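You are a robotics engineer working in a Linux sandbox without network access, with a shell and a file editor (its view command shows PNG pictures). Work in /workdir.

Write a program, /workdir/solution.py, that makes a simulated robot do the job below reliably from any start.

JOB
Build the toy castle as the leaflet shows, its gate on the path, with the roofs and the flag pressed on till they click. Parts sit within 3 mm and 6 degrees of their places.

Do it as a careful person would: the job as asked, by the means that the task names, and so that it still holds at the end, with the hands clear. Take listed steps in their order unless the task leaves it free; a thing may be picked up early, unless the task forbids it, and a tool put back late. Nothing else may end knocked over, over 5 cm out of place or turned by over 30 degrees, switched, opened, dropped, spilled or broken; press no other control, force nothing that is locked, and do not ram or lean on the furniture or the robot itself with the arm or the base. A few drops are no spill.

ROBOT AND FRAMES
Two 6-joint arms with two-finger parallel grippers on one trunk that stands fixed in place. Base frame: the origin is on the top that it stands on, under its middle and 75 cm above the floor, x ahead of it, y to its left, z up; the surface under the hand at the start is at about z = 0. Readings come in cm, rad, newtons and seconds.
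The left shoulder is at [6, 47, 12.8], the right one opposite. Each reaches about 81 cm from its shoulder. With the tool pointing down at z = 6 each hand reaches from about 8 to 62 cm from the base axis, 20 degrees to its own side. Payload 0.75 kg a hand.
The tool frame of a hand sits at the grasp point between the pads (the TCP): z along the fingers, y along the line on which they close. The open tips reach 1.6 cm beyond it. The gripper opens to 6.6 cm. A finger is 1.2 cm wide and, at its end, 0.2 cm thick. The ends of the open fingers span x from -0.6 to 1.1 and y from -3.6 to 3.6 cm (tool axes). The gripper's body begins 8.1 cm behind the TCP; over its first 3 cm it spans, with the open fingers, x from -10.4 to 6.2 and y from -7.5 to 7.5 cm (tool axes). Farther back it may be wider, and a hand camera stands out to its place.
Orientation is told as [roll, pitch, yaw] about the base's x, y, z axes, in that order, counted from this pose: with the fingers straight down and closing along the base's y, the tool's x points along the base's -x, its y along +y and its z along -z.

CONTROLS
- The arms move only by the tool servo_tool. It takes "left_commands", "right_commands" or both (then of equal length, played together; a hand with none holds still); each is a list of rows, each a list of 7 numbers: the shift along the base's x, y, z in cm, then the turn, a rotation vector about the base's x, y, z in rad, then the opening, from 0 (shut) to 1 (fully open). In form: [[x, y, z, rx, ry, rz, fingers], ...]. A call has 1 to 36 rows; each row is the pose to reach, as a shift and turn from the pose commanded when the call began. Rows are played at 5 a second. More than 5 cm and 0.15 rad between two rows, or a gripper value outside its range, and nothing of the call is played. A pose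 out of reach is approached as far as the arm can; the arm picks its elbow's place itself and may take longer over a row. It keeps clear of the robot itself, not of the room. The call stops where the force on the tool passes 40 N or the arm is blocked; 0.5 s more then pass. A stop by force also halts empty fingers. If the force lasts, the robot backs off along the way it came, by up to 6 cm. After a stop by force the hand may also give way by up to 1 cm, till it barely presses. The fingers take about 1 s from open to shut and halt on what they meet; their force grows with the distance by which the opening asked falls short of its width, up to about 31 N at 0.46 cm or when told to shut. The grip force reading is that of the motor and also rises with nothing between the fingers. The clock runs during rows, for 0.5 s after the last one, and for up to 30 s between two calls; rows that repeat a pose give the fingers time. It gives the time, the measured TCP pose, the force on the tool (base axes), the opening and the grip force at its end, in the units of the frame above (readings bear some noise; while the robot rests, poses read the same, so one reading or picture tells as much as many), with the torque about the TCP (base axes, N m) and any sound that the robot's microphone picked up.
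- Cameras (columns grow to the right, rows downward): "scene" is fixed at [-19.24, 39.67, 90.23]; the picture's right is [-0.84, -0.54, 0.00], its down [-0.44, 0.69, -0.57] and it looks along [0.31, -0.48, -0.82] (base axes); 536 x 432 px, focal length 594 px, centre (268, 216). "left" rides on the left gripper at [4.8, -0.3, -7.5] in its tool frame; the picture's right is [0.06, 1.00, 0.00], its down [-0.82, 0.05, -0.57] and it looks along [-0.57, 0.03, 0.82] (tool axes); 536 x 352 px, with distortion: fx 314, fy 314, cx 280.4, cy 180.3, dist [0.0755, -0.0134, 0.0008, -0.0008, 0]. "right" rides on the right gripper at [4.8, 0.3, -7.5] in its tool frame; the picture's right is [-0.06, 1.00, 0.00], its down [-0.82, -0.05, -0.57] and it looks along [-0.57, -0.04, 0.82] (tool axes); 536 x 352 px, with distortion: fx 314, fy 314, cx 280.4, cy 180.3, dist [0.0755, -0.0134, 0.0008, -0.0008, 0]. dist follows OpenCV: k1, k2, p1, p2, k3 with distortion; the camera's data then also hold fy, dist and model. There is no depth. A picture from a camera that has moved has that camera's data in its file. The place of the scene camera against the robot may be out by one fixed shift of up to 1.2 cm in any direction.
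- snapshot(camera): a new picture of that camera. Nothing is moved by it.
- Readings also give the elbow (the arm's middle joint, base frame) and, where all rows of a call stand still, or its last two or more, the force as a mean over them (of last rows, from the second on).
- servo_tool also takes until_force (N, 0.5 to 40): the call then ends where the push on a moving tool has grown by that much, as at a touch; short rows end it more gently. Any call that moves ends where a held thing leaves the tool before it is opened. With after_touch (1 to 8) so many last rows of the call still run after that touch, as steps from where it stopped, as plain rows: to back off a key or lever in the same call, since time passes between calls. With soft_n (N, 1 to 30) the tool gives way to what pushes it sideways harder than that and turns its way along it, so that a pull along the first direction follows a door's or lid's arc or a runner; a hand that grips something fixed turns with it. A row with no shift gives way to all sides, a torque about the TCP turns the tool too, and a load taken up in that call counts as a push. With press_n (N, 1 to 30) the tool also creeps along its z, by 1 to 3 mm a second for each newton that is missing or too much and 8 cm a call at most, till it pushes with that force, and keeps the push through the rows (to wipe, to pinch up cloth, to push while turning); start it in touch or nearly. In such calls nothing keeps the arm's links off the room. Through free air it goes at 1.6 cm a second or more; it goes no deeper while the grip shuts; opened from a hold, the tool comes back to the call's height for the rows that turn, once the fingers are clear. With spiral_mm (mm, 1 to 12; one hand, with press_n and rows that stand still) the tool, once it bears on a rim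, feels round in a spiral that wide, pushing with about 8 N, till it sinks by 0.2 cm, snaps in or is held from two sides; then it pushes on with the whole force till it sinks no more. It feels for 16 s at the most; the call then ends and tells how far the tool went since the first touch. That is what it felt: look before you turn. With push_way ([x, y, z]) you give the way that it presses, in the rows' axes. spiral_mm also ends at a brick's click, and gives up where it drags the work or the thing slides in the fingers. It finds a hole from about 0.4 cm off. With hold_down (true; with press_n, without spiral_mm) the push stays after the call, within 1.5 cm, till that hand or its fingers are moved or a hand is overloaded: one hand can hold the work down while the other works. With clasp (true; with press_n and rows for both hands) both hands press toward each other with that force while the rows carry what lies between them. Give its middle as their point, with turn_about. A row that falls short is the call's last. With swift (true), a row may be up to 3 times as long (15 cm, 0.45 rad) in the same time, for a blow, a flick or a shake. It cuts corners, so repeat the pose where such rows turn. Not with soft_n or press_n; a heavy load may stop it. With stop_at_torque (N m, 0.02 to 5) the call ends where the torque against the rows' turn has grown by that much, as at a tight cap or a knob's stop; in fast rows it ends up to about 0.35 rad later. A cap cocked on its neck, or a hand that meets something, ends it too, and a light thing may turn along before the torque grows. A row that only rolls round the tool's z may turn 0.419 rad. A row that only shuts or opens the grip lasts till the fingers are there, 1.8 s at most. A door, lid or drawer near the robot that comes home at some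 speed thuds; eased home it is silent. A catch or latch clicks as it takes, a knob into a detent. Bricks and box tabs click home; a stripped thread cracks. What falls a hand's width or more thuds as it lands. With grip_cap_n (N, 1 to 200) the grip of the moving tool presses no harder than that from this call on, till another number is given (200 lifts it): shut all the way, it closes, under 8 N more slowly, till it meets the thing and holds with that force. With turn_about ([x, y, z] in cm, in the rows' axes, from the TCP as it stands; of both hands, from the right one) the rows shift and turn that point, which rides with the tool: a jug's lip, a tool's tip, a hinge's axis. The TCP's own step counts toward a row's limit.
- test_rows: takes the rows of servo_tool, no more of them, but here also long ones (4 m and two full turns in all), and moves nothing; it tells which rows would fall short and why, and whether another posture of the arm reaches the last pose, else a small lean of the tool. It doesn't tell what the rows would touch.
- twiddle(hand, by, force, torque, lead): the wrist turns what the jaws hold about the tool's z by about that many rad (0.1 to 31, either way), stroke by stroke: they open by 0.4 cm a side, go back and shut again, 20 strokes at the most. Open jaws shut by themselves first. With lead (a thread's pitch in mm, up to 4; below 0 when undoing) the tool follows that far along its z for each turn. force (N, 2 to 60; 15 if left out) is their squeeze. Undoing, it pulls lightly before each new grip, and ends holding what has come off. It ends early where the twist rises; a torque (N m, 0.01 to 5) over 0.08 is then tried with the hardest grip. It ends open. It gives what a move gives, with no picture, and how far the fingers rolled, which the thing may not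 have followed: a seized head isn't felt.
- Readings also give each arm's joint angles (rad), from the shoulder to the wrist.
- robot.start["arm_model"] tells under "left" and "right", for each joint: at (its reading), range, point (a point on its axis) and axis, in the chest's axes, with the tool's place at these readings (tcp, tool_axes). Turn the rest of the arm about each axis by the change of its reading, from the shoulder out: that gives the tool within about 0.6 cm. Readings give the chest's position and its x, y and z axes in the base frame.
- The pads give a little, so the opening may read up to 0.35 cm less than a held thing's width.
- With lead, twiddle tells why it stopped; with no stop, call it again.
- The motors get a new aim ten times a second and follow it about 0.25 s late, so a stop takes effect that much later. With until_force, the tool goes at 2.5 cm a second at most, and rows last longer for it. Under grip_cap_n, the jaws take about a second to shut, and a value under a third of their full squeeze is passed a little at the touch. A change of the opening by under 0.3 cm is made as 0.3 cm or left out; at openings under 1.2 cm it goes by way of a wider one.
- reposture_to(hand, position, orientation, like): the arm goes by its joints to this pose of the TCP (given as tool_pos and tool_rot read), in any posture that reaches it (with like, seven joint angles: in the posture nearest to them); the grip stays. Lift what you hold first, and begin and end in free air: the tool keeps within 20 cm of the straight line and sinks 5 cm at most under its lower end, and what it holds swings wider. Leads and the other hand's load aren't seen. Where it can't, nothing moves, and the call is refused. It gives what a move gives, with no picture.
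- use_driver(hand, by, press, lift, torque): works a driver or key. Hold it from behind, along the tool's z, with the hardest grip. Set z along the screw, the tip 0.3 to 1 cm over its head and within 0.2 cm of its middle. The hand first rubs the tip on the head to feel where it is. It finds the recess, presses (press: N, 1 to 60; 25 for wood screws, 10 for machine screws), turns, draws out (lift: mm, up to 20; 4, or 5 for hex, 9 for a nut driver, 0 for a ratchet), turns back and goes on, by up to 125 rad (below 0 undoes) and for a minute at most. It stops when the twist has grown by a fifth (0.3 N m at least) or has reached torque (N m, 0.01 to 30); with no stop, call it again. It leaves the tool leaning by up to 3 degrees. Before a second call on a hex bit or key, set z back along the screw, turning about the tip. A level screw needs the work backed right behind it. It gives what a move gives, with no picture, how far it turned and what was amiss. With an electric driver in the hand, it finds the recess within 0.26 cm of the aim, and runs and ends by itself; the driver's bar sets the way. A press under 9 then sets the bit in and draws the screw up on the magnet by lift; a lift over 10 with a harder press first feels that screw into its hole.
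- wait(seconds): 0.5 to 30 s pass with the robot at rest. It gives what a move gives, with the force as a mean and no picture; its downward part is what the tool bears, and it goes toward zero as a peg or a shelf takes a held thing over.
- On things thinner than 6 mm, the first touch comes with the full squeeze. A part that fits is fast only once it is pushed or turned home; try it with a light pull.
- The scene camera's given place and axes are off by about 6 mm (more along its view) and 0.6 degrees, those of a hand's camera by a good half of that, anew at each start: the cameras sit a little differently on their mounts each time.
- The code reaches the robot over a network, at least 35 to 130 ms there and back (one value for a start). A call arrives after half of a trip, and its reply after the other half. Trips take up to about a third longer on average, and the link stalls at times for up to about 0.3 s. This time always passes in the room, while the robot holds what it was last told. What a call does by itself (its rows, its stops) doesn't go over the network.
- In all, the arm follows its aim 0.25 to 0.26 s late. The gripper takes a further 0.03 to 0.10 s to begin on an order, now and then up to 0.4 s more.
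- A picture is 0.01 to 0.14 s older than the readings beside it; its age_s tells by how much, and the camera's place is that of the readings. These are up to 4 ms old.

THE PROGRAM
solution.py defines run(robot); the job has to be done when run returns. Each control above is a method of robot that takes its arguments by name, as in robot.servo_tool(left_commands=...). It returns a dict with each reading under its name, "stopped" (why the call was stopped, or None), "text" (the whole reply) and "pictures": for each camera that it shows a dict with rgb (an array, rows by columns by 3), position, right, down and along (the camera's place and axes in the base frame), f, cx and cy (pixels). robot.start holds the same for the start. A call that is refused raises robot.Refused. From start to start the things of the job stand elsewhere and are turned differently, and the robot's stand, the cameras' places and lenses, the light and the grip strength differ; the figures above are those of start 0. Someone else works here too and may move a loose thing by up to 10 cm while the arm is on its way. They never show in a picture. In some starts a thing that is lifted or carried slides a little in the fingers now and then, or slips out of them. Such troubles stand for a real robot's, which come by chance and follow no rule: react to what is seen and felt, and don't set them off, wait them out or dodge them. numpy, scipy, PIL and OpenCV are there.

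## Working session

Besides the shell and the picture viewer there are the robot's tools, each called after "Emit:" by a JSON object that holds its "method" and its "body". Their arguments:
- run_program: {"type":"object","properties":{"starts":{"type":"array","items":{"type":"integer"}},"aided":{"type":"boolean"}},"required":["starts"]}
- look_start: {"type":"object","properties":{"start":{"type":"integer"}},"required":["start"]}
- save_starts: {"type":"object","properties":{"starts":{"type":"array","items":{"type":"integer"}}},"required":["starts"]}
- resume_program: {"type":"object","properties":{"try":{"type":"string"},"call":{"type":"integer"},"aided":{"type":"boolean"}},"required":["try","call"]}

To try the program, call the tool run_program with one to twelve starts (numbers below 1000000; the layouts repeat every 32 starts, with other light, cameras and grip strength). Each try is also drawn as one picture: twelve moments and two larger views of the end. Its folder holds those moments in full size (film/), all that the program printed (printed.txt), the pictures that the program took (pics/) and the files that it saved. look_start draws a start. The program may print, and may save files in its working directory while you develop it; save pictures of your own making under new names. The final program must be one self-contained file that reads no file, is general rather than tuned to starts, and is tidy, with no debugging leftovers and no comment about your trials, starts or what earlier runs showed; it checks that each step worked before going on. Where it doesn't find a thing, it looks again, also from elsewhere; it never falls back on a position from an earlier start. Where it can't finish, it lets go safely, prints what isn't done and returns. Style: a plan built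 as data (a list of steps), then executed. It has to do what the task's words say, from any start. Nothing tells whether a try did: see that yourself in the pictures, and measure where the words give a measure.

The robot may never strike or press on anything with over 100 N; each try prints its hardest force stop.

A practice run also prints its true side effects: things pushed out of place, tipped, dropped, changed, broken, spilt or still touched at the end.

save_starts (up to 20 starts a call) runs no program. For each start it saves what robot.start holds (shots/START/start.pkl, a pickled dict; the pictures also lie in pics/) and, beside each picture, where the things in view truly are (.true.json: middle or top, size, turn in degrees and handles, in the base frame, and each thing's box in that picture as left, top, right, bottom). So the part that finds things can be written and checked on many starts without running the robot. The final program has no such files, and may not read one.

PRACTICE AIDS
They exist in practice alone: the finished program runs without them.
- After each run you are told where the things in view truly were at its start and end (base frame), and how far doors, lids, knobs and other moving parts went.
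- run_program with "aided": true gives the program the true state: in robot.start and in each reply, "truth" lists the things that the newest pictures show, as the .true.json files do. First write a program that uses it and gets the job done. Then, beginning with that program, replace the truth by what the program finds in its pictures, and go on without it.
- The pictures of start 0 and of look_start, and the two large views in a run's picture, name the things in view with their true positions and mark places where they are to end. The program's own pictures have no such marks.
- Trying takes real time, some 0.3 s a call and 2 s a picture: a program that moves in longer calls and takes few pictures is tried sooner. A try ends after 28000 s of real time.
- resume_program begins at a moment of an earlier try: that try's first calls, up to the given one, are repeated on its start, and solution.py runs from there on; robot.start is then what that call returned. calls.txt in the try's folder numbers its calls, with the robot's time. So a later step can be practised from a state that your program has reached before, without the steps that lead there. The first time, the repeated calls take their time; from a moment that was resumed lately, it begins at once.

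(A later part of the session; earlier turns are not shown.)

View /workdir/view/a.png

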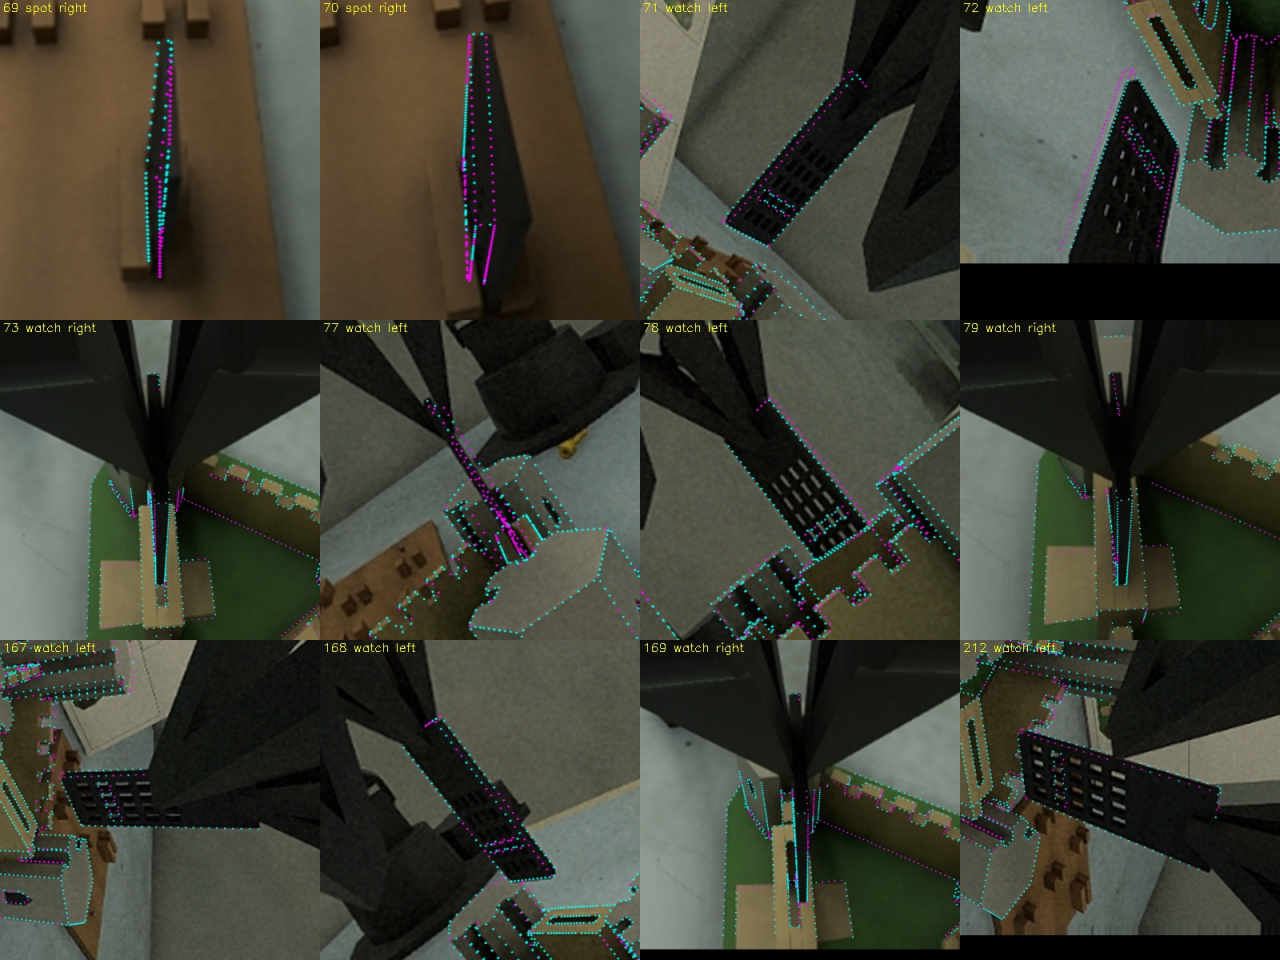

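```bash
cd /workdir && wc -l src/* && cat src/80_builder*
```

```text
    21 src/00_head.py
   246 src/10_geometry.py
   151 src/20_shapes.py
    70 src/30_chain.py
    57 src/35_body.py
   198 src/40_arm.py
    33 src/45_colour.py
   319 src/50_view.py
    43 src/55_calibration.py
   242 src/60_room.py
   116 src/65_parts.py
    52 src/70_plan.py
   229 src/75_choice.py
   400 src/78_finder.py
   520 src/80_builder.py
    40 src/90_run.py
  2737 total


# ---------------------------------------------------------------- building

PLACES = {"base": np.eye(4), **{step.name: step.place for step in PLAN}}
LOOKOUTS = ((4, 10), (3, 12), (2, 8), (4, 14), (0, 10), (0, 14), (0, 7), (0, BACK))
SEEN = 0.4
PLAIN = {"tan": 0.63, "grey": 0.55, "yellow": 0.55}


def in_grip(part):
    """How well a part's pose in the fingers is known."""
    spread = np.linalg.inv(trust((0.3, 0.06, 0.3), (0.025, 0.1, 0.025), part.local))
    spread[5, 5] += 0.1 * part.kind.rolls
    return np.linalg.inv(spread)


def rolled(part):
    """The poses into which a part may have rolled about its own axis."""
    return [part.pose @ placed(yaw=angle) for angle in np.arange(-6, 7) * 0.15] if part.kind.rolls else [part.pose]


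def refind(views, thing, things, poses, shifts, weigh, count=3):
    """Lays a thing on its edges, from where it is thought to be and from so many poses that suit its colour."""
    middle, starts = pose(thing.shape.solid.middle), []
    for _, T in seek(views, thing.shape, poses, shifts, [other for other in things if other is not thing], 0.06, count):
        if len(starts) < count and all(np.any(np.greater(gap(T @ middle, S @ middle), (0.5, 0.14))) for S in starts):
            starts.append(T)
    fit_from([{thing: T} for T in starts], views, [thing], lambda: {thing: weigh(thing)}, things, WIDE_FIT[1:])


def follow_slip(views, part, things):
    """Finds a held part anew if it has slid or turned between the fingers."""
    hand = part.parent.pose
    poses = [turned_about(T, apply(hand, PAD + Z), angle * hand[:3, 1]) for T in rolled(part) for angle in np.arange(-7, 8) * 0.08]
    refind(views, part, things, poses, lattice(1.6, 0.12) @ hand[:3, [0, 2, 1]].T, in_grip, 6)
    if edge_share(views, [part], things) < 0.75:
        aside = [{part: part.pose @ pose(by * X)} for by in (-1.7, -0.85, 0.85, 1.7)]
        fit_from(aside, views, [part], lambda: {part: in_grip(part)}, things, WIDE_FIT)


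class Builder:
    """Takes the parts and sets them in."""

    def __init__(self, finder):
        self.finder, self.room = finder, finder.room
        self.built, self.fast, self.flawed = {"base": self.room.base}, [], []
        self.failed_grips, self.scene = [], self.room.base.pose[:3, 3]

    def open_steps(self):
        return [step for step in PLAN if step.name not in self.built]

    def seat(self, step):
        """Where a part has to go, as the parts that take it in stand now."""
        nominal = self.room.base.pose @ step.place
        spots = np.array([spot + height * Z for _, spot, height in step.guides])
        found = np.array([apply(inv(nominal) @ self.built[name].pose @ inv(PLACES[name]) @ step.place, spot)
                          for (name, _, _), spot in zip(step.guides, spots)])
        a, b = (points[:, :2] - points[:, :2].mean(axis=0) for points in (spots, found))
        turn = placed(yaw=np.arctan2((a[:, 0] * b[:, 1] - a[:, 1] * b[:, 0]).sum(), (a * b).sum() + 1e-6))
        return nominal @ shifted(turn, (found - apply(turn, spots)).mean(axis=0) * (1, 1, 0))

    # -- taking

    def spot(self, arm, part, views, reach):
        """Finds a part, and the things next to it, as they stand to this arm's hand."""
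        room, giver, before, local = self.room, self.room.other(arm), part.pose, part.local
        views.insert(0, room.look(arm))
        if giver.held is part:
            (_, T), = seek(views[:1], part.shape, [before], lattice(reach, 0.12) @ views[0].camera.pose[:3, :3].T, [], 0.06)
            loose = {giver.hand: trust(0.4, 0.02)}
            fit_from([{giver.hand: T @ inv(local)}], views[:1], [part], lambda: loose, room.things, WIDE_FIT)
            follow_slip([views[0], views[-1]], part, room.things)
            fit([(views[0], part), (views[-1], part)], {**loose, part: in_grip(part)}, room.things)
        else:
            for thing in room.things:
                near = thing.shape.bulk.distance(apply(inv(thing.pose), before[None, :3, 3]))[0] < 9 and reach > 1
                if thing is part.parent or near and thing.parent is None and thing.kind not in (LEAFLET, part.kind):
                    refind(views[:1], thing, room.things, [thing.pose], lattice(reach, 0.2),
                           lambda one: resting(one, 0.2, 0.1, 0.005))
            tilt = 0.05 if part.kind is FLAG else 0.02
            refind(views[:1], part, room.things, [part.pose], lattice(reach, 0.12), lambda one: resting(one, 0.3, 0.2, tilt))
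        found = edge_share(views[:1], [part], room.things)
        SHOW("spot", views[:1], [part], room, round(found, 2), round(merit(views[:1], part, room.things), 2), six(inv(before) @ part.pose))  #DEV
        doubtful = part.parent is None and found < 0.75 and merit(views[:1], part, room.things) < max(
            FAIR, rival(views[:1], part, room.things).merit - 0.05)
        if found < 0.7 * SEEN or doubtful:
            part.local = local
            raise Trouble(f"the {part.kind.name} is not where it was")

    def face(self, arm, part, there):
        """Goes to where the hand has a part in view, some way back from this pose."""
        room = self.room
        if arm.opening < 1:
            arm.jaws(WIDEST)
        poses = np.array([there @ pose((aside, 0, -back)) for aside, back in LOOKOUTS])
        obstacles = room.obstacles(arm, alone=not room.other(arm).held)
        for margin in (MARGIN, 0.3):
            q, good = room.usable(arm, poses, obstacles, margin)
            if good.any():
                return room.travel(arm, q[good][0])
        raise Trouble(f"no way to look at the {part.kind.name}")

    def grip(self, arm, part, k, tool):
        """Closes in on a part, looking twice on the way, and shuts the fingers on it; tells whether squarely."""
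        grips, giver = part.kind.grips, self.room.other(arm)
        askew = gap(tool, grips.tools[k])[1]
        span, squarely = grips.span(k, askew), grips.squaring[k] or askew < 0.01
        turning = inv(tool) @ grips.tools[k] if squarely else np.eye(4)
        self.face(arm, part, part.pose @ tool)
        views = [self.room.look(giver)] if giver.held is part else []
        self.spot(arm, part, views, 1.5)
        if part.parent is None:
            there = part.pose @ tool
            turn_right(views, part, self.room.things, 15)
            if gap(there, part.pose @ tool)[1] > 0.1: print("   turned otherwise")  #DEV
            tool = inv(part.pose) @ there
        way_out = backed(part.pose @ tool, BACK + 0.5)
        way_in = arm.joints(np.array([way_out, backed(part.pose @ tool, 3.0)]))
        if self.room.clear(arm, way_in, self.room.obstacles(arm, [part], alone=True), 0.3).min() < 0.1:
            arm.jaws(span)
        try:
            arm.slide(shifted(backed(part.pose @ tool, BACK), 0.3 * Z), 3.0)
            arm.slide(shifted(backed(part.pose @ tool, 3.0), 0.3 * Z))
            self.spot(arm, part, views, 0.8)
            there = part.pose @ tool
            arm.jaws(span)
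            arm.advance(shifted(there, 0.3 * Z), grips.spots[k], 0.6, there[:3, 2], within=0.2)
            if not arm.advance(there, grips.spots[k], 0.2, within=0.1, firm=5):
                arm.slide(shifted(arm.hand.pose, 0.08 * Z))
            elif gap(there, arm.hand.pose)[0] > 0.3:
                arm.slide(there)
            off = inv(there) @ arm.hand.pose
            if np.linalg.norm(off[:3, 3]) > 0.7:
                raise Trouble(f"the fingers do not get round the {part.kind.name}")
            arm.jaws(0.0)
            print("   gripped", arm.width, grips.widths[k], six(off), arm.reply[arm.side + "_grasp_force"])  #DEV
            slack = 0.0 if squarely else 2.5 * askew
            if not max(grips.widths[k] - 0.4 - slack, 0.06) < arm.width < grips.widths[k] + 0.3 + slack:
                raise Trouble(f"the grip on the {part.kind.name} failed")
        except Trouble:
            arm.jaws(max(span, arm.width + 0.5))
            arm.slide(way_out)
            raise
        arm.held, arm.held_width = part, arm.width
        part.parent, part.local = arm.hand, inv(tool @ turning @ pose(off[:3, 3] * (1, 0, 1)))
        return squarely

    def check_hold(self, arm):
        if arm.lost_hold():
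            raise Trouble(f"the {arm.held.kind.name} slipped out of the fingers")

    def in_the_way(self, part):
        """Tells whether a part that has not been built in reaches over the base."""
        points = apply(inv(self.room.base.pose) @ part.pose, part.shape.cloud.points)
        return BASE.shape.bulk.distance(points * (1, 1, 0) + 0.6 * Z).min() < -0.3

    def take(self, steps):
        """Picks up the part for that one of these steps which is easiest, or else the one that is in the way."""
        room, options = self.room, []
        pairs = [(step, part) for step in steps for part in room.all_of(step.kind) if part not in self.built.values()]
        for step, part in [pair for pair in pairs if self.in_the_way(pair[1])] or pairs:
            if all(option[0] > 5 for option in options):
                shunned = [(arm, k) for kind, arm, k in self.failed_grips if kind is part.kind]
                options.append((*Choice(room, part, step, self.seat(step)).pick(shunned), step, part))
        if not options:
            raise Trouble(f"there is no part for the {steps[0].name}")
        cost, arm, k, tool, step, part = min(options, key=lambda option: option[0])
        if cost == np.inf or part.parent is None and sum(kind is part.kind for kind, _, _ in self.failed_grips) > 2:
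            self.failed_grips.clear()
            if not self.nudge(step, part) and self.in_the_way(part):
                self.make_room(part)
            raise Trouble(f"the {part.kind.name} could not be gripped where it was")
        print("=====", step.name, "pick", arm.side, round(cost, 1), six(tool))  #DEV
        if not self.pick_up(arm, part, k, tool):
            self.put_down(arm)
            raise Trouble(f"the {part.kind.name} has to be gripped anew, squarely")
        return arm, step

    def nudge(self, step, part):
        """Pushes a part along the table to where it is easier to grip; tells whether there was a way to."""
        room, choice = self.room, Choice(self.room, part, step, self.seat(step))
        options = [(cost + choice.outlook(shifted(part.pose, way)), arm, inv(part.pose) @ start, way)
                   for arm in room.arms for cost, start, way in nudges(room, arm, part)]
        self.scene = part.pose[:3, 3]
        if options:
            cost, arm, tool, way = min(options, key=lambda option: option[0])
            print("===== nudge", part.kind.name, arm.side, round(cost, 1), six(part.pose @ tool), way.round(1))  #DEV
            room.park(room.other(arm))
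            try:
                self.face(arm, part, part.pose @ tool)
                self.spot(arm, part, [], 1.5)
                start = part.pose @ tool
                arm.jaws(0.0)
                room.travel(arm, arm.joints(backed(start, BACK)))
                if arm.advance(start, FINGERTIP, 0.6, start[:3, 2], firm=5):
                    arm.advance(shifted(start, way), FINGERTIP, 0.6, unit(way), firm=5)
                arm.slide(backed(arm.hand.pose, BACK))
            finally:
                room.forget(part)
        return bool(options)

    def pick_up(self, arm, part, k, tool):
        """Grips a part and lifts it; tells whether it is held squarely."""
        self.scene = part.pose[:3, 3]
        self.room.park(self.room.other(arm))
        try:
            squarely = self.grip(arm, part, k, tool)
        except Trouble:
            self.failed_grips.append((part.kind, arm, k))
            self.room.forget(part)
            raise
        self.failed_grips.clear()
        self.lift(arm)
        return squarely

    def foreseeing(self, step):
        """Lets the room look as it will at the latest when this step's turn comes."""
        room = self.room
        before = [other for other in self.open_steps() if other.number <= step.number and other is not step]
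        gone = {other.kind for other in before if other.number < step.number}
        staying = [thing for thing in room.things if thing.kind not in gone or thing in self.built.values()]
        return room.supposing(staying + [Thing(other.kind, other.place, room.base) for other in before])

    def clear_site(self, number):
        """Moves those parts of later steps away that are in the way, or could hardly be taken when the castle has grown."""
        room = self.room
        for step in {step.kind: step for step in self.open_steps() if step.number > number}.values():
            for part in room.all_of(step.kind):
                if part.parent is None and gap(part.pose, room.base.pose)[0] < 28:
                    with self.foreseeing(step):
                        later = np.inf if self.in_the_way(part) else easiest_pick(room, part)[0]
                    if later > 5:
                        cost, arm, k, tool = easiest_pick(room, part)
                        if cost < later - 2:
                            print("===== clearing", part.kind.name, arm.side, cost, later)  #DEV
                            self.pick_up(arm, part, k, tool)
                            self.put_down(arm)

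    def make_room(self, part):
        """Takes one of the parts built in last out again, if that frees a part that is hemmed in on the base."""
        room, options = self.room, []
        done = [step for step in PLAN if step.name in self.built]
        for step in done:
            if step.number == done[-1].number and not step.clicks:
                cost, *start = easiest_pick(room, self.built[step.name])
                with room.supposing(room.but(self.built[step.name])):
                    options.append((cost + easiest_pick(room, part)[0], step.name, *start))
        cost, name, arm, k, tool = min(options, key=lambda option: option[0], default=[np.inf] * 5)
        print("===== making room", cost, name)  #DEV
        if cost < np.inf:
            self.pick_up(arm, self.built.pop(name), k, tool)
            self.put_down(arm)

    def lift(self, arm):
        """Lifts the held part straight up, by 3 cm or until it is free of what is round it."""
        heights = np.arange(3, 13.0)
        poses = np.array([shifted(arm.held.pose, height * Z) for height in heights])
        free = clearance([(arm.held.shape.cloud, poses)], self.room.obstacles(arm, alone=True), 0.6) >= 0.6
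        arm.slide(shifted(arm.hand.pose, heights[free.argmax()] * Z))
        self.check_hold(arm)

    def pass_on(self, giver, k, T):
        """Hands the part over to the other hand."""
        room, taker, part = self.room, self.room.other(giver), giver.held
        room.travel(giver, giver.joints(T @ inv(part.local)))
        self.check_hold(giver)
        self.grip(taker, part, k, part.kind.grips.tools[k])
        self.let_go(giver)
        self.check_hold(taker)
        return taker

    def let_go(self, arm):
        arm.held, arm.clicked = None, False
        arm.send([arm.idle_aim()])
        arm.jaws(arm.width + 1.3)
        arm.slide(backed(arm.hand.pose, BACK))

    def put_down(self, arm):
        """Lays the held part on a free spot of the table, from which it is easy to take to its seat."""
        room, part = self.room, arm.held
        for tip in (0.0, 0.3, 0.6, 1.0):
            places = resting_places(room, arm, part, tip)[:24]
            if places:
                break
        else:
            raise Trouble(f"there is no place to lay the {part.kind.name} down")
        step = next(step for step in self.open_steps() if step.kind is part.kind)
        with self.foreseeing(step):
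            choice = Choice(room, part, step, room.base.pose @ step.place)
            _, T = min(places, key=lambda place: place[0] + choice.outlook(place[1]))
        print("  put down", six(T))  #DEV
        self.scene, tool = T[:3, 3], T @ inv(part.local)
        room.travel(arm, arm.joints(shifted(tool, 3 * Z)))
        self.check_hold(arm)
        arm.advance(shifted(tool, -1.5 * Z), PAD, 0.4, firm=4)
        part.put(T)
        if tip:
            room.forget(part)
        self.let_go(arm)

    # -- setting in

    def lookout(self, arm, step, earlier=()):
        """Takes the other hand to where it sees best how the held part stands to its guides, and how it has rolled."""
        room, part, other = self.room, arm.held, self.room.other(arm)
        guides = [self.built[name] for name, _, _ in step.guides]
        spots = [apply(self.seat(step), spot + height * Z) for _, spot, height in step.guides]
        known = {**{guide: trust(0.05, 0.01) for guide in guides}, part: 16 * in_grip(part), room.base: trust(0.08, 0.002)}
        rows = np.vstack([(motion(part, point, list(known)) - motion(guide, point, list(known))) * [[1], [1], [0.3]]
                          for guide, point in zip(guides, spots)])
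        rows = np.vstack([rows, part.kind.rolls * np.eye(rows.shape[1])[6 * list(known).index(part) + 5]])
        if other.opening < 1:
            other.jaws(WIDEST)
        for near, far, lean in ((16, 27, 1.2), (20, 38, 1.4), (25, 50, 1.5)):
            poses = room.gazes(other, np.mean(spots, axis=0), near, far, lean, 900)
            for q in room.best_gazes(other, poses, known, rows, earlier)[:3]:
                path = room.route(other, q)
                if path is not None and other.follow(path):
                    return
        raise Trouble("no place to watch from")

    def watch(self, arm, step):
        """Finds how the held part stands to the parts that take it in; tells whether surely.

        The other hand looks from where it is and from one more side, and the holding hand looks, too.
        """
        room, part, castle = self.room, arm.held, list(self.built.values())
        guides = [guide for guide in {self.built[name] for name, _, _ in step.guides} if guide is not room.base]
        first = room.look(room.other(arm))
        self.lookout(arm, step, [first])
        views = [room.look(room.other(arm)), first, room.look(arm)]
        before = inv(self.seat(step)) @ part.pose  #DEV
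        loose = {room.base: trust(0.3, 0.008), **{view.hand: trust(0.3, 0.01) for view in views[:2]}}
        fit(list(itertools.product(views, castle)), loose, room.things, WIDE_FIT)
        follow_slip(views, part, room.things)
        planes = (np.eye(3), views[0].camera.pose[:3, :3])
        seen = [seek(views[:1], part.shape, [part.pose], lattice(1.8, 0.12) @ plane.T, castle, 0.06)[0][1] for plane in planes]
        starts = [{node: part.pose @ inv(T) @ node.pose for node in loose} for T in seen if gap(T, part.pose)[0] > 0.2]
        fit_from(starts, views, castle + [part], lambda: loose, room.things, WIDE_FIT)
        loose.update({guide: trust((0.06, 0.06, 0.03), (0.004, 0.004, 0.03)) for guide in guides})
        weight = fit(list(itertools.product(views, castle + [part])), {**loose, part: in_grip(part)}, room.things)
        if part.kind.rolls: print("   roll sigma", np.sqrt(np.linalg.inv(weight)[-1, -1]) / DEG)  #DEV
        if part.shape.marks.size:
            turn_right(views, part, room.things, 25)
        shares = [edge_share(views, some, room.things) for some in ([part], castle, guides or castle)]
        SHOW("watch", views, [part] + castle, room, np.round(shares, 2), six(inv(self.seat(step)) @ part.pose @ inv(before)))  #DEV
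        return min(shares) > SEEN and shares[0] > PLAIN.get(part.shape.colour, SEEN)

    def set_in(self, arm, step, twin, short):
        """Lowers the held part into its place; short tells how far it is to slide down by itself.

        Tells whether it did so; it does not if the part has slid far in the fingers.
        """
        room, part, planned = self.room, arm.held, arm.held.local
        rims = sorted({height for _, _, height in step.guides}, reverse=True)

        def tool_at(height, give=0.0):
            return shifted(self.seat(step) @ pose(give * X) @ twin, aside + height * Z) @ inv(part.local)

        def end_at(rim):
            return np.mean([spot for _, spot, height in step.guides if height == rim], axis=0)

        def spot_at(rim):
            return apply(part.local @ inv(twin), end_at(rim))

        def height():
            return arm.short_of(tool_at(0), spot_at(rims[-1]))[0]

        def enter(rim):
            """A plate that catches on a rim turns in the fingers, which is seen but hardly felt."""
            before, give = part.local, -0.025 * end_at(rim)[0]
            arm.advance(tool_at(rim + 0.6, give), spot_at(rim), 0.5)
            entered = arm.advance(tool_at(max(rim - 0.45, 0.45), give), spot_at(rim), 0.12, within=0.06, firm=10)
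            if entered and step.slides and not self.watch(arm, step):
                return False
            return entered and not np.any(np.greater(gap(inv(before), inv(part.local)), (0.35, 0.045)))

        def sink():
            arm.advance(tool_at(short + 0.3), spot_at(rims[-1]), 0.6)
            if not short:
                arm.advance(tool_at(-1.5), spot_at(rims[-1]), 0.2, firm=6)
            print("   sunk", round(height() - short, 2), arm.clicked)  #DEV
            return height() < short + 0.45

        self.scene, arm.clicked, aside = self.seat(step)[:3, 3], False, np.zeros(3)
        room.travel(arm, arm.joints(tool_at(rims[0] + 2.6)))
        self.check_hold(arm)
        self.lookout(arm, step)
        for attempt in range(7):
            if not self.watch(arm, step):
                raise Trouble(f"the {step.name} and its place are not seen as expected")
            if np.any(np.greater(gap(inv(planned), inv(part.local)), (0.6, 0.12))):
                return False
            arm.slide(tool_at(rims[0] + 1.2))
            if all(enter(rim) for rim in rims) and sink() or arm.clicked:
                break
            print("   blocked at", round(height(), 2))  #DEV
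            self.check_hold(arm)
            arm.send([arm.idle_aim()])
            arm.slide(shifted(arm.hand.pose, (rims[0] + 1.8 - height()) * Z))
            aside = 0.07 * (attempt % 2) * unit(room.random.normal(size=3) * (1, 1, 0))
        else:
            raise Trouble(f"the {step.name} does not go in")
        self.check_hold(arm)
        self.built[step.name], arm.held = part, None
        grip, spot = tool_at(0), spot_at(rims[-1])
        part.put(self.seat(step), room.base)
        if step.clicks and (arm.press(spot) or part.kind is not FLAG and self.press_slopes(arm, grip)):
            self.fast.append(step.name)
        self.let_go(arm)
        self.inspect(step, [room.look(room.other(arm)), room.look(arm)])
        return True

    def press_slopes(self, arm, grip):
        """Presses a roof home with the fingertips on two of its slopes, starting from the grip on its rim."""
        arm.send([arm.idle_aim()])
        arm.jaws(WIDEST)
        arm.slide(shifted(grip, 3.2 * Z))
        arm.jaws(3.4)
        arm.advance(grip, FINGERTIP, 0.2, within=0.1, firm=5)
        clicked = arm.press(FINGERTIP, 33.0)
        arm.slide(shifted(arm.hand.pose, 0.5 * Z))
        return clicked

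    def misplaced(self, steps, views):
        """Measures how the parts of these steps sit, and gives the steps whose parts are out of place."""
        if not views:
            raise Trouble("there is no place to look at the castle from")
        room, pairs = self.room, list(itertools.product(views, self.built.values()))
        hands = {view.hand: trust(0.3, 0.01) for view in views}
        parts, wrong = [self.built[step.name] for step in steps], []
        fit(pairs, hands, room.things, WIDE_FIT)
        for part in parts:
            if part.kind.rolls:
                refind(views, part, room.things, rolled(part), lattice(0.2, 0.1), lambda one: trust(0.1, (0.02, 0.02, 0.3)))
        fit(pairs, {**hands, **{part: trust(0.3, 0.05) for part in parts}}, room.things, WIDE_FIT[1:])
        for step, part in zip(steps, parts):
            middle = pose(part.shape.solid.middle)
            shift, turn = gap(step.place @ middle, part.local @ middle)
            SHOW("seated", views if len(steps) == 1 else views[:0], [part, room.base], room, step.name, round(edge_share(views, [part], room.things), 2), round(shift, 2), six(inv(step.place) @ part.local))  #DEV
            if shift > 0.28 or turn > 5 * DEG or edge_share(views, [part], room.things) < SEEN:
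                wrong.append(step)
        return wrong

    def look_round(self, steps):
        return self.finder.look_round(np.array([apply(self.seat(step), step.kind.shape.solid.middle) for step in steps]))

    def inspect(self, step, views):
        """Checks a part that has been set in; if it is out of place or has not clicked, it is to be set in again."""
        room, part, wrong = self.room, self.built[step.name], False
        if step.name not in self.fast:
            if self.misplaced([step], views):
                views = self.look_round([step])
                wrong = self.misplaced([step], views)
            if wrong or step.clicks:
                del self.built[step.name]
                if wrong and edge_share(views, [part], room.things) < SEEN:
                    room.forget(part)
                raise Trouble(f"the {step.name} does not sit right")

    def look_over(self):
        """Looks the whole castle over, and notes the parts that seem out of place at a second look, too."""
        doubtful = self.misplaced(PLAN, self.look_round(PLAN))
        self.flawed = doubtful and self.misplaced(doubtful, self.look_round(doubtful))

    def bring(self, arm, step):
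        """Brings the held part to its place, by way of the other hand or of the table if that is easier."""
        part = arm.held
        for _ in range(5):
            grip, seat = inv(part.local), self.seat(step)
            (cost,), (way,) = puts(self.room, arm, part, step, seat, grip[None], np.array([arm.width]))
            if cost > HANDOVER_COST + 2:
                choice = Choice(self.room, part, step, seat)
                further, k, T = choice.pass_on(arm, grip, arm.width, False)
                if min(cost, further) == np.inf:
                    further, k, T = choice.pass_on(arm, grip, arm.width, True)
                if further < cost:
                    print("  handover", round(further, 1), six(part.kind.grips.tools[k]), six(T))  #DEV
                    arm = self.pass_on(arm, k, T)
                    continue
            print("  put", round(cost, 1), way and way[1])  #DEV
            if way is None:
                break
            if self.set_in(arm, step, *way):
                return
        self.put_down(arm)
        raise Trouble(f"the {step.name} has to be gripped anew")

    def go_on(self):
        """Does one more step of the leaflet, or checks the whole castle; tells whether it is finished."""
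        steps = self.open_steps()
        steps = [step for step in steps if step.number == steps[0].number]
        holder = next((arm for arm in self.room.arms if arm.held), None)
        if holder:
            step = next((step for step in steps if step.kind is holder.held.kind), None)
            self.bring(holder, step) if step else self.put_down(holder)
        elif steps:
            self.clear_site(steps[0].number)
            self.bring(*self.take(steps))
        else:
            self.look_over()
        return not steps

    def recover(self, afresh):
        """Takes the hands up and looks at what has happened; afresh, a held part is laid down first."""
        room = self.room
        for arm in room.arms:
            if arm.held:
                arm.jaws(0.0)
            if arm.lost_hold():
                self.scene = arm.hand.pose[:3, 3]
                room.forget(arm.held)
                arm.held = None
            with suppress(Trouble):
                if arm.held:
                    self.put_down(arm) if afresh else self.lift(arm)
                else:
                    arm.jaws(WIDEST)
        self.finder.review(self.scene)
```

```bash
cd /workdir && cat src/90_run* && cat dev/release.py && cat dev/mk.sh
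```

```text
def attempt(robot, action, *arguments):
    """Gives what the action gives, or None if it runs into trouble."""
    try:
        return action(*arguments)
    except (Trouble, robot.Refused) as trouble:
        print("Setback:", trouble)
        return None


def build(robot, builder):
    """Works through the plan; after each setback it looks again and goes on from what it finds."""
    setbacks, most_built = 0, 0
    while setbacks < 9:
        KEEP(builder)  #DEV
        finished = attempt(robot, builder.go_on)
        if finished:
            return
        if len(builder.built) > most_built:
            setbacks, most_built = 0, len(builder.built)
        if finished is None:
            setbacks += 1
            attempt(robot, builder.recover, setbacks % 4 == 0)


def run(robot):
    room = Room(robot)
    finder, done = Finder(room), []
    if attempt(robot, finder.survey) or attempt(robot, finder.survey):
        builder = Builder(finder)
        build(robot, builder)
        done = [step for step in PLAN if step.name in builder.built and step not in builder.flawed]
        for arm in room.arms:
            if arm.held:
                attempt(robot, builder.put_down, arm)
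    for arm in room.arms:
        attempt(robot, room.park, arm)
    missing = [step.name for step in PLAN if step not in done]
    print("Not done: " + ", ".join(missing) if missing else "The castle is built.")
import ast,glob,builtins,symtable,re,sys
text=''.join(open(f).read() for f in sorted(glob.glob('/workdir/src/*.py')))
text=''.join(l for l in text.splitlines(True) if not l.rstrip().endswith('#DEV'))
assert 'DEV' not in text
out=sys.argv[1] if len(sys.argv)>1 else '/workdir/solution.py'
open(out,'w').write(text); compile(text,out,'exec')
top=symtable.symtable(text,out,'exec'); known={s.get_name() for s in top.get_symbols() if s.is_assigned() or s.is_imported() or s.is_namespace()}|set(dir(builtins))
def frees(t): return {s.get_name() for c in t.get_children() for s in c.get_symbols() if s.is_free()}|{n for c in t.get_children() for n in frees(c)}
def walk(t):
    for s in t.get_symbols():
        n=s.get_name()
        if s.is_global() and s.is_referenced() and n not in known: print('undefined',n,t.get_name(),t.get_lineno())
    for c in t.get_children(): walk(c)
walk(top)
for f in ast.walk(ast.parse(text)):
    if isinstance(f,ast.FunctionDef):
        N=[n for n in ast.walk(f) if isinstance(n,ast.Name)]
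        for n in ({n.id for n in N if isinstance(n.ctx,ast.Store)}|{a.arg for a in f.args.args})-{n.id for n in N if isinstance(n.ctx,ast.Load)}-{'_','self'}: print('unused local',n,f.name,f.lineno)
words=re.findall(r'\w+',text)
for node in ast.walk(ast.parse(text)):
    names=[node.name] if isinstance(node,(ast.FunctionDef,ast.ClassDef)) else [node.attr] if isinstance(node,ast.Attribute) and isinstance(node.ctx,ast.Store) else []
    for n in names:
        if words.count(n)<2: print('never used',n)
for n in known-set(dir(builtins)):
    if words.count(n)<2: print('never used',n)
L=text.splitlines(); print(len(L),'lines; over 120:',sum(len(l)>120 for l in L),'over 130:',sum(len(l)>130 for l in L))
#!/bin/bash
cd /workdir; cat src/*.py dev/util.py dev/exbase.py "$@" > solution.py; python3 -m py_compile solution.py
```

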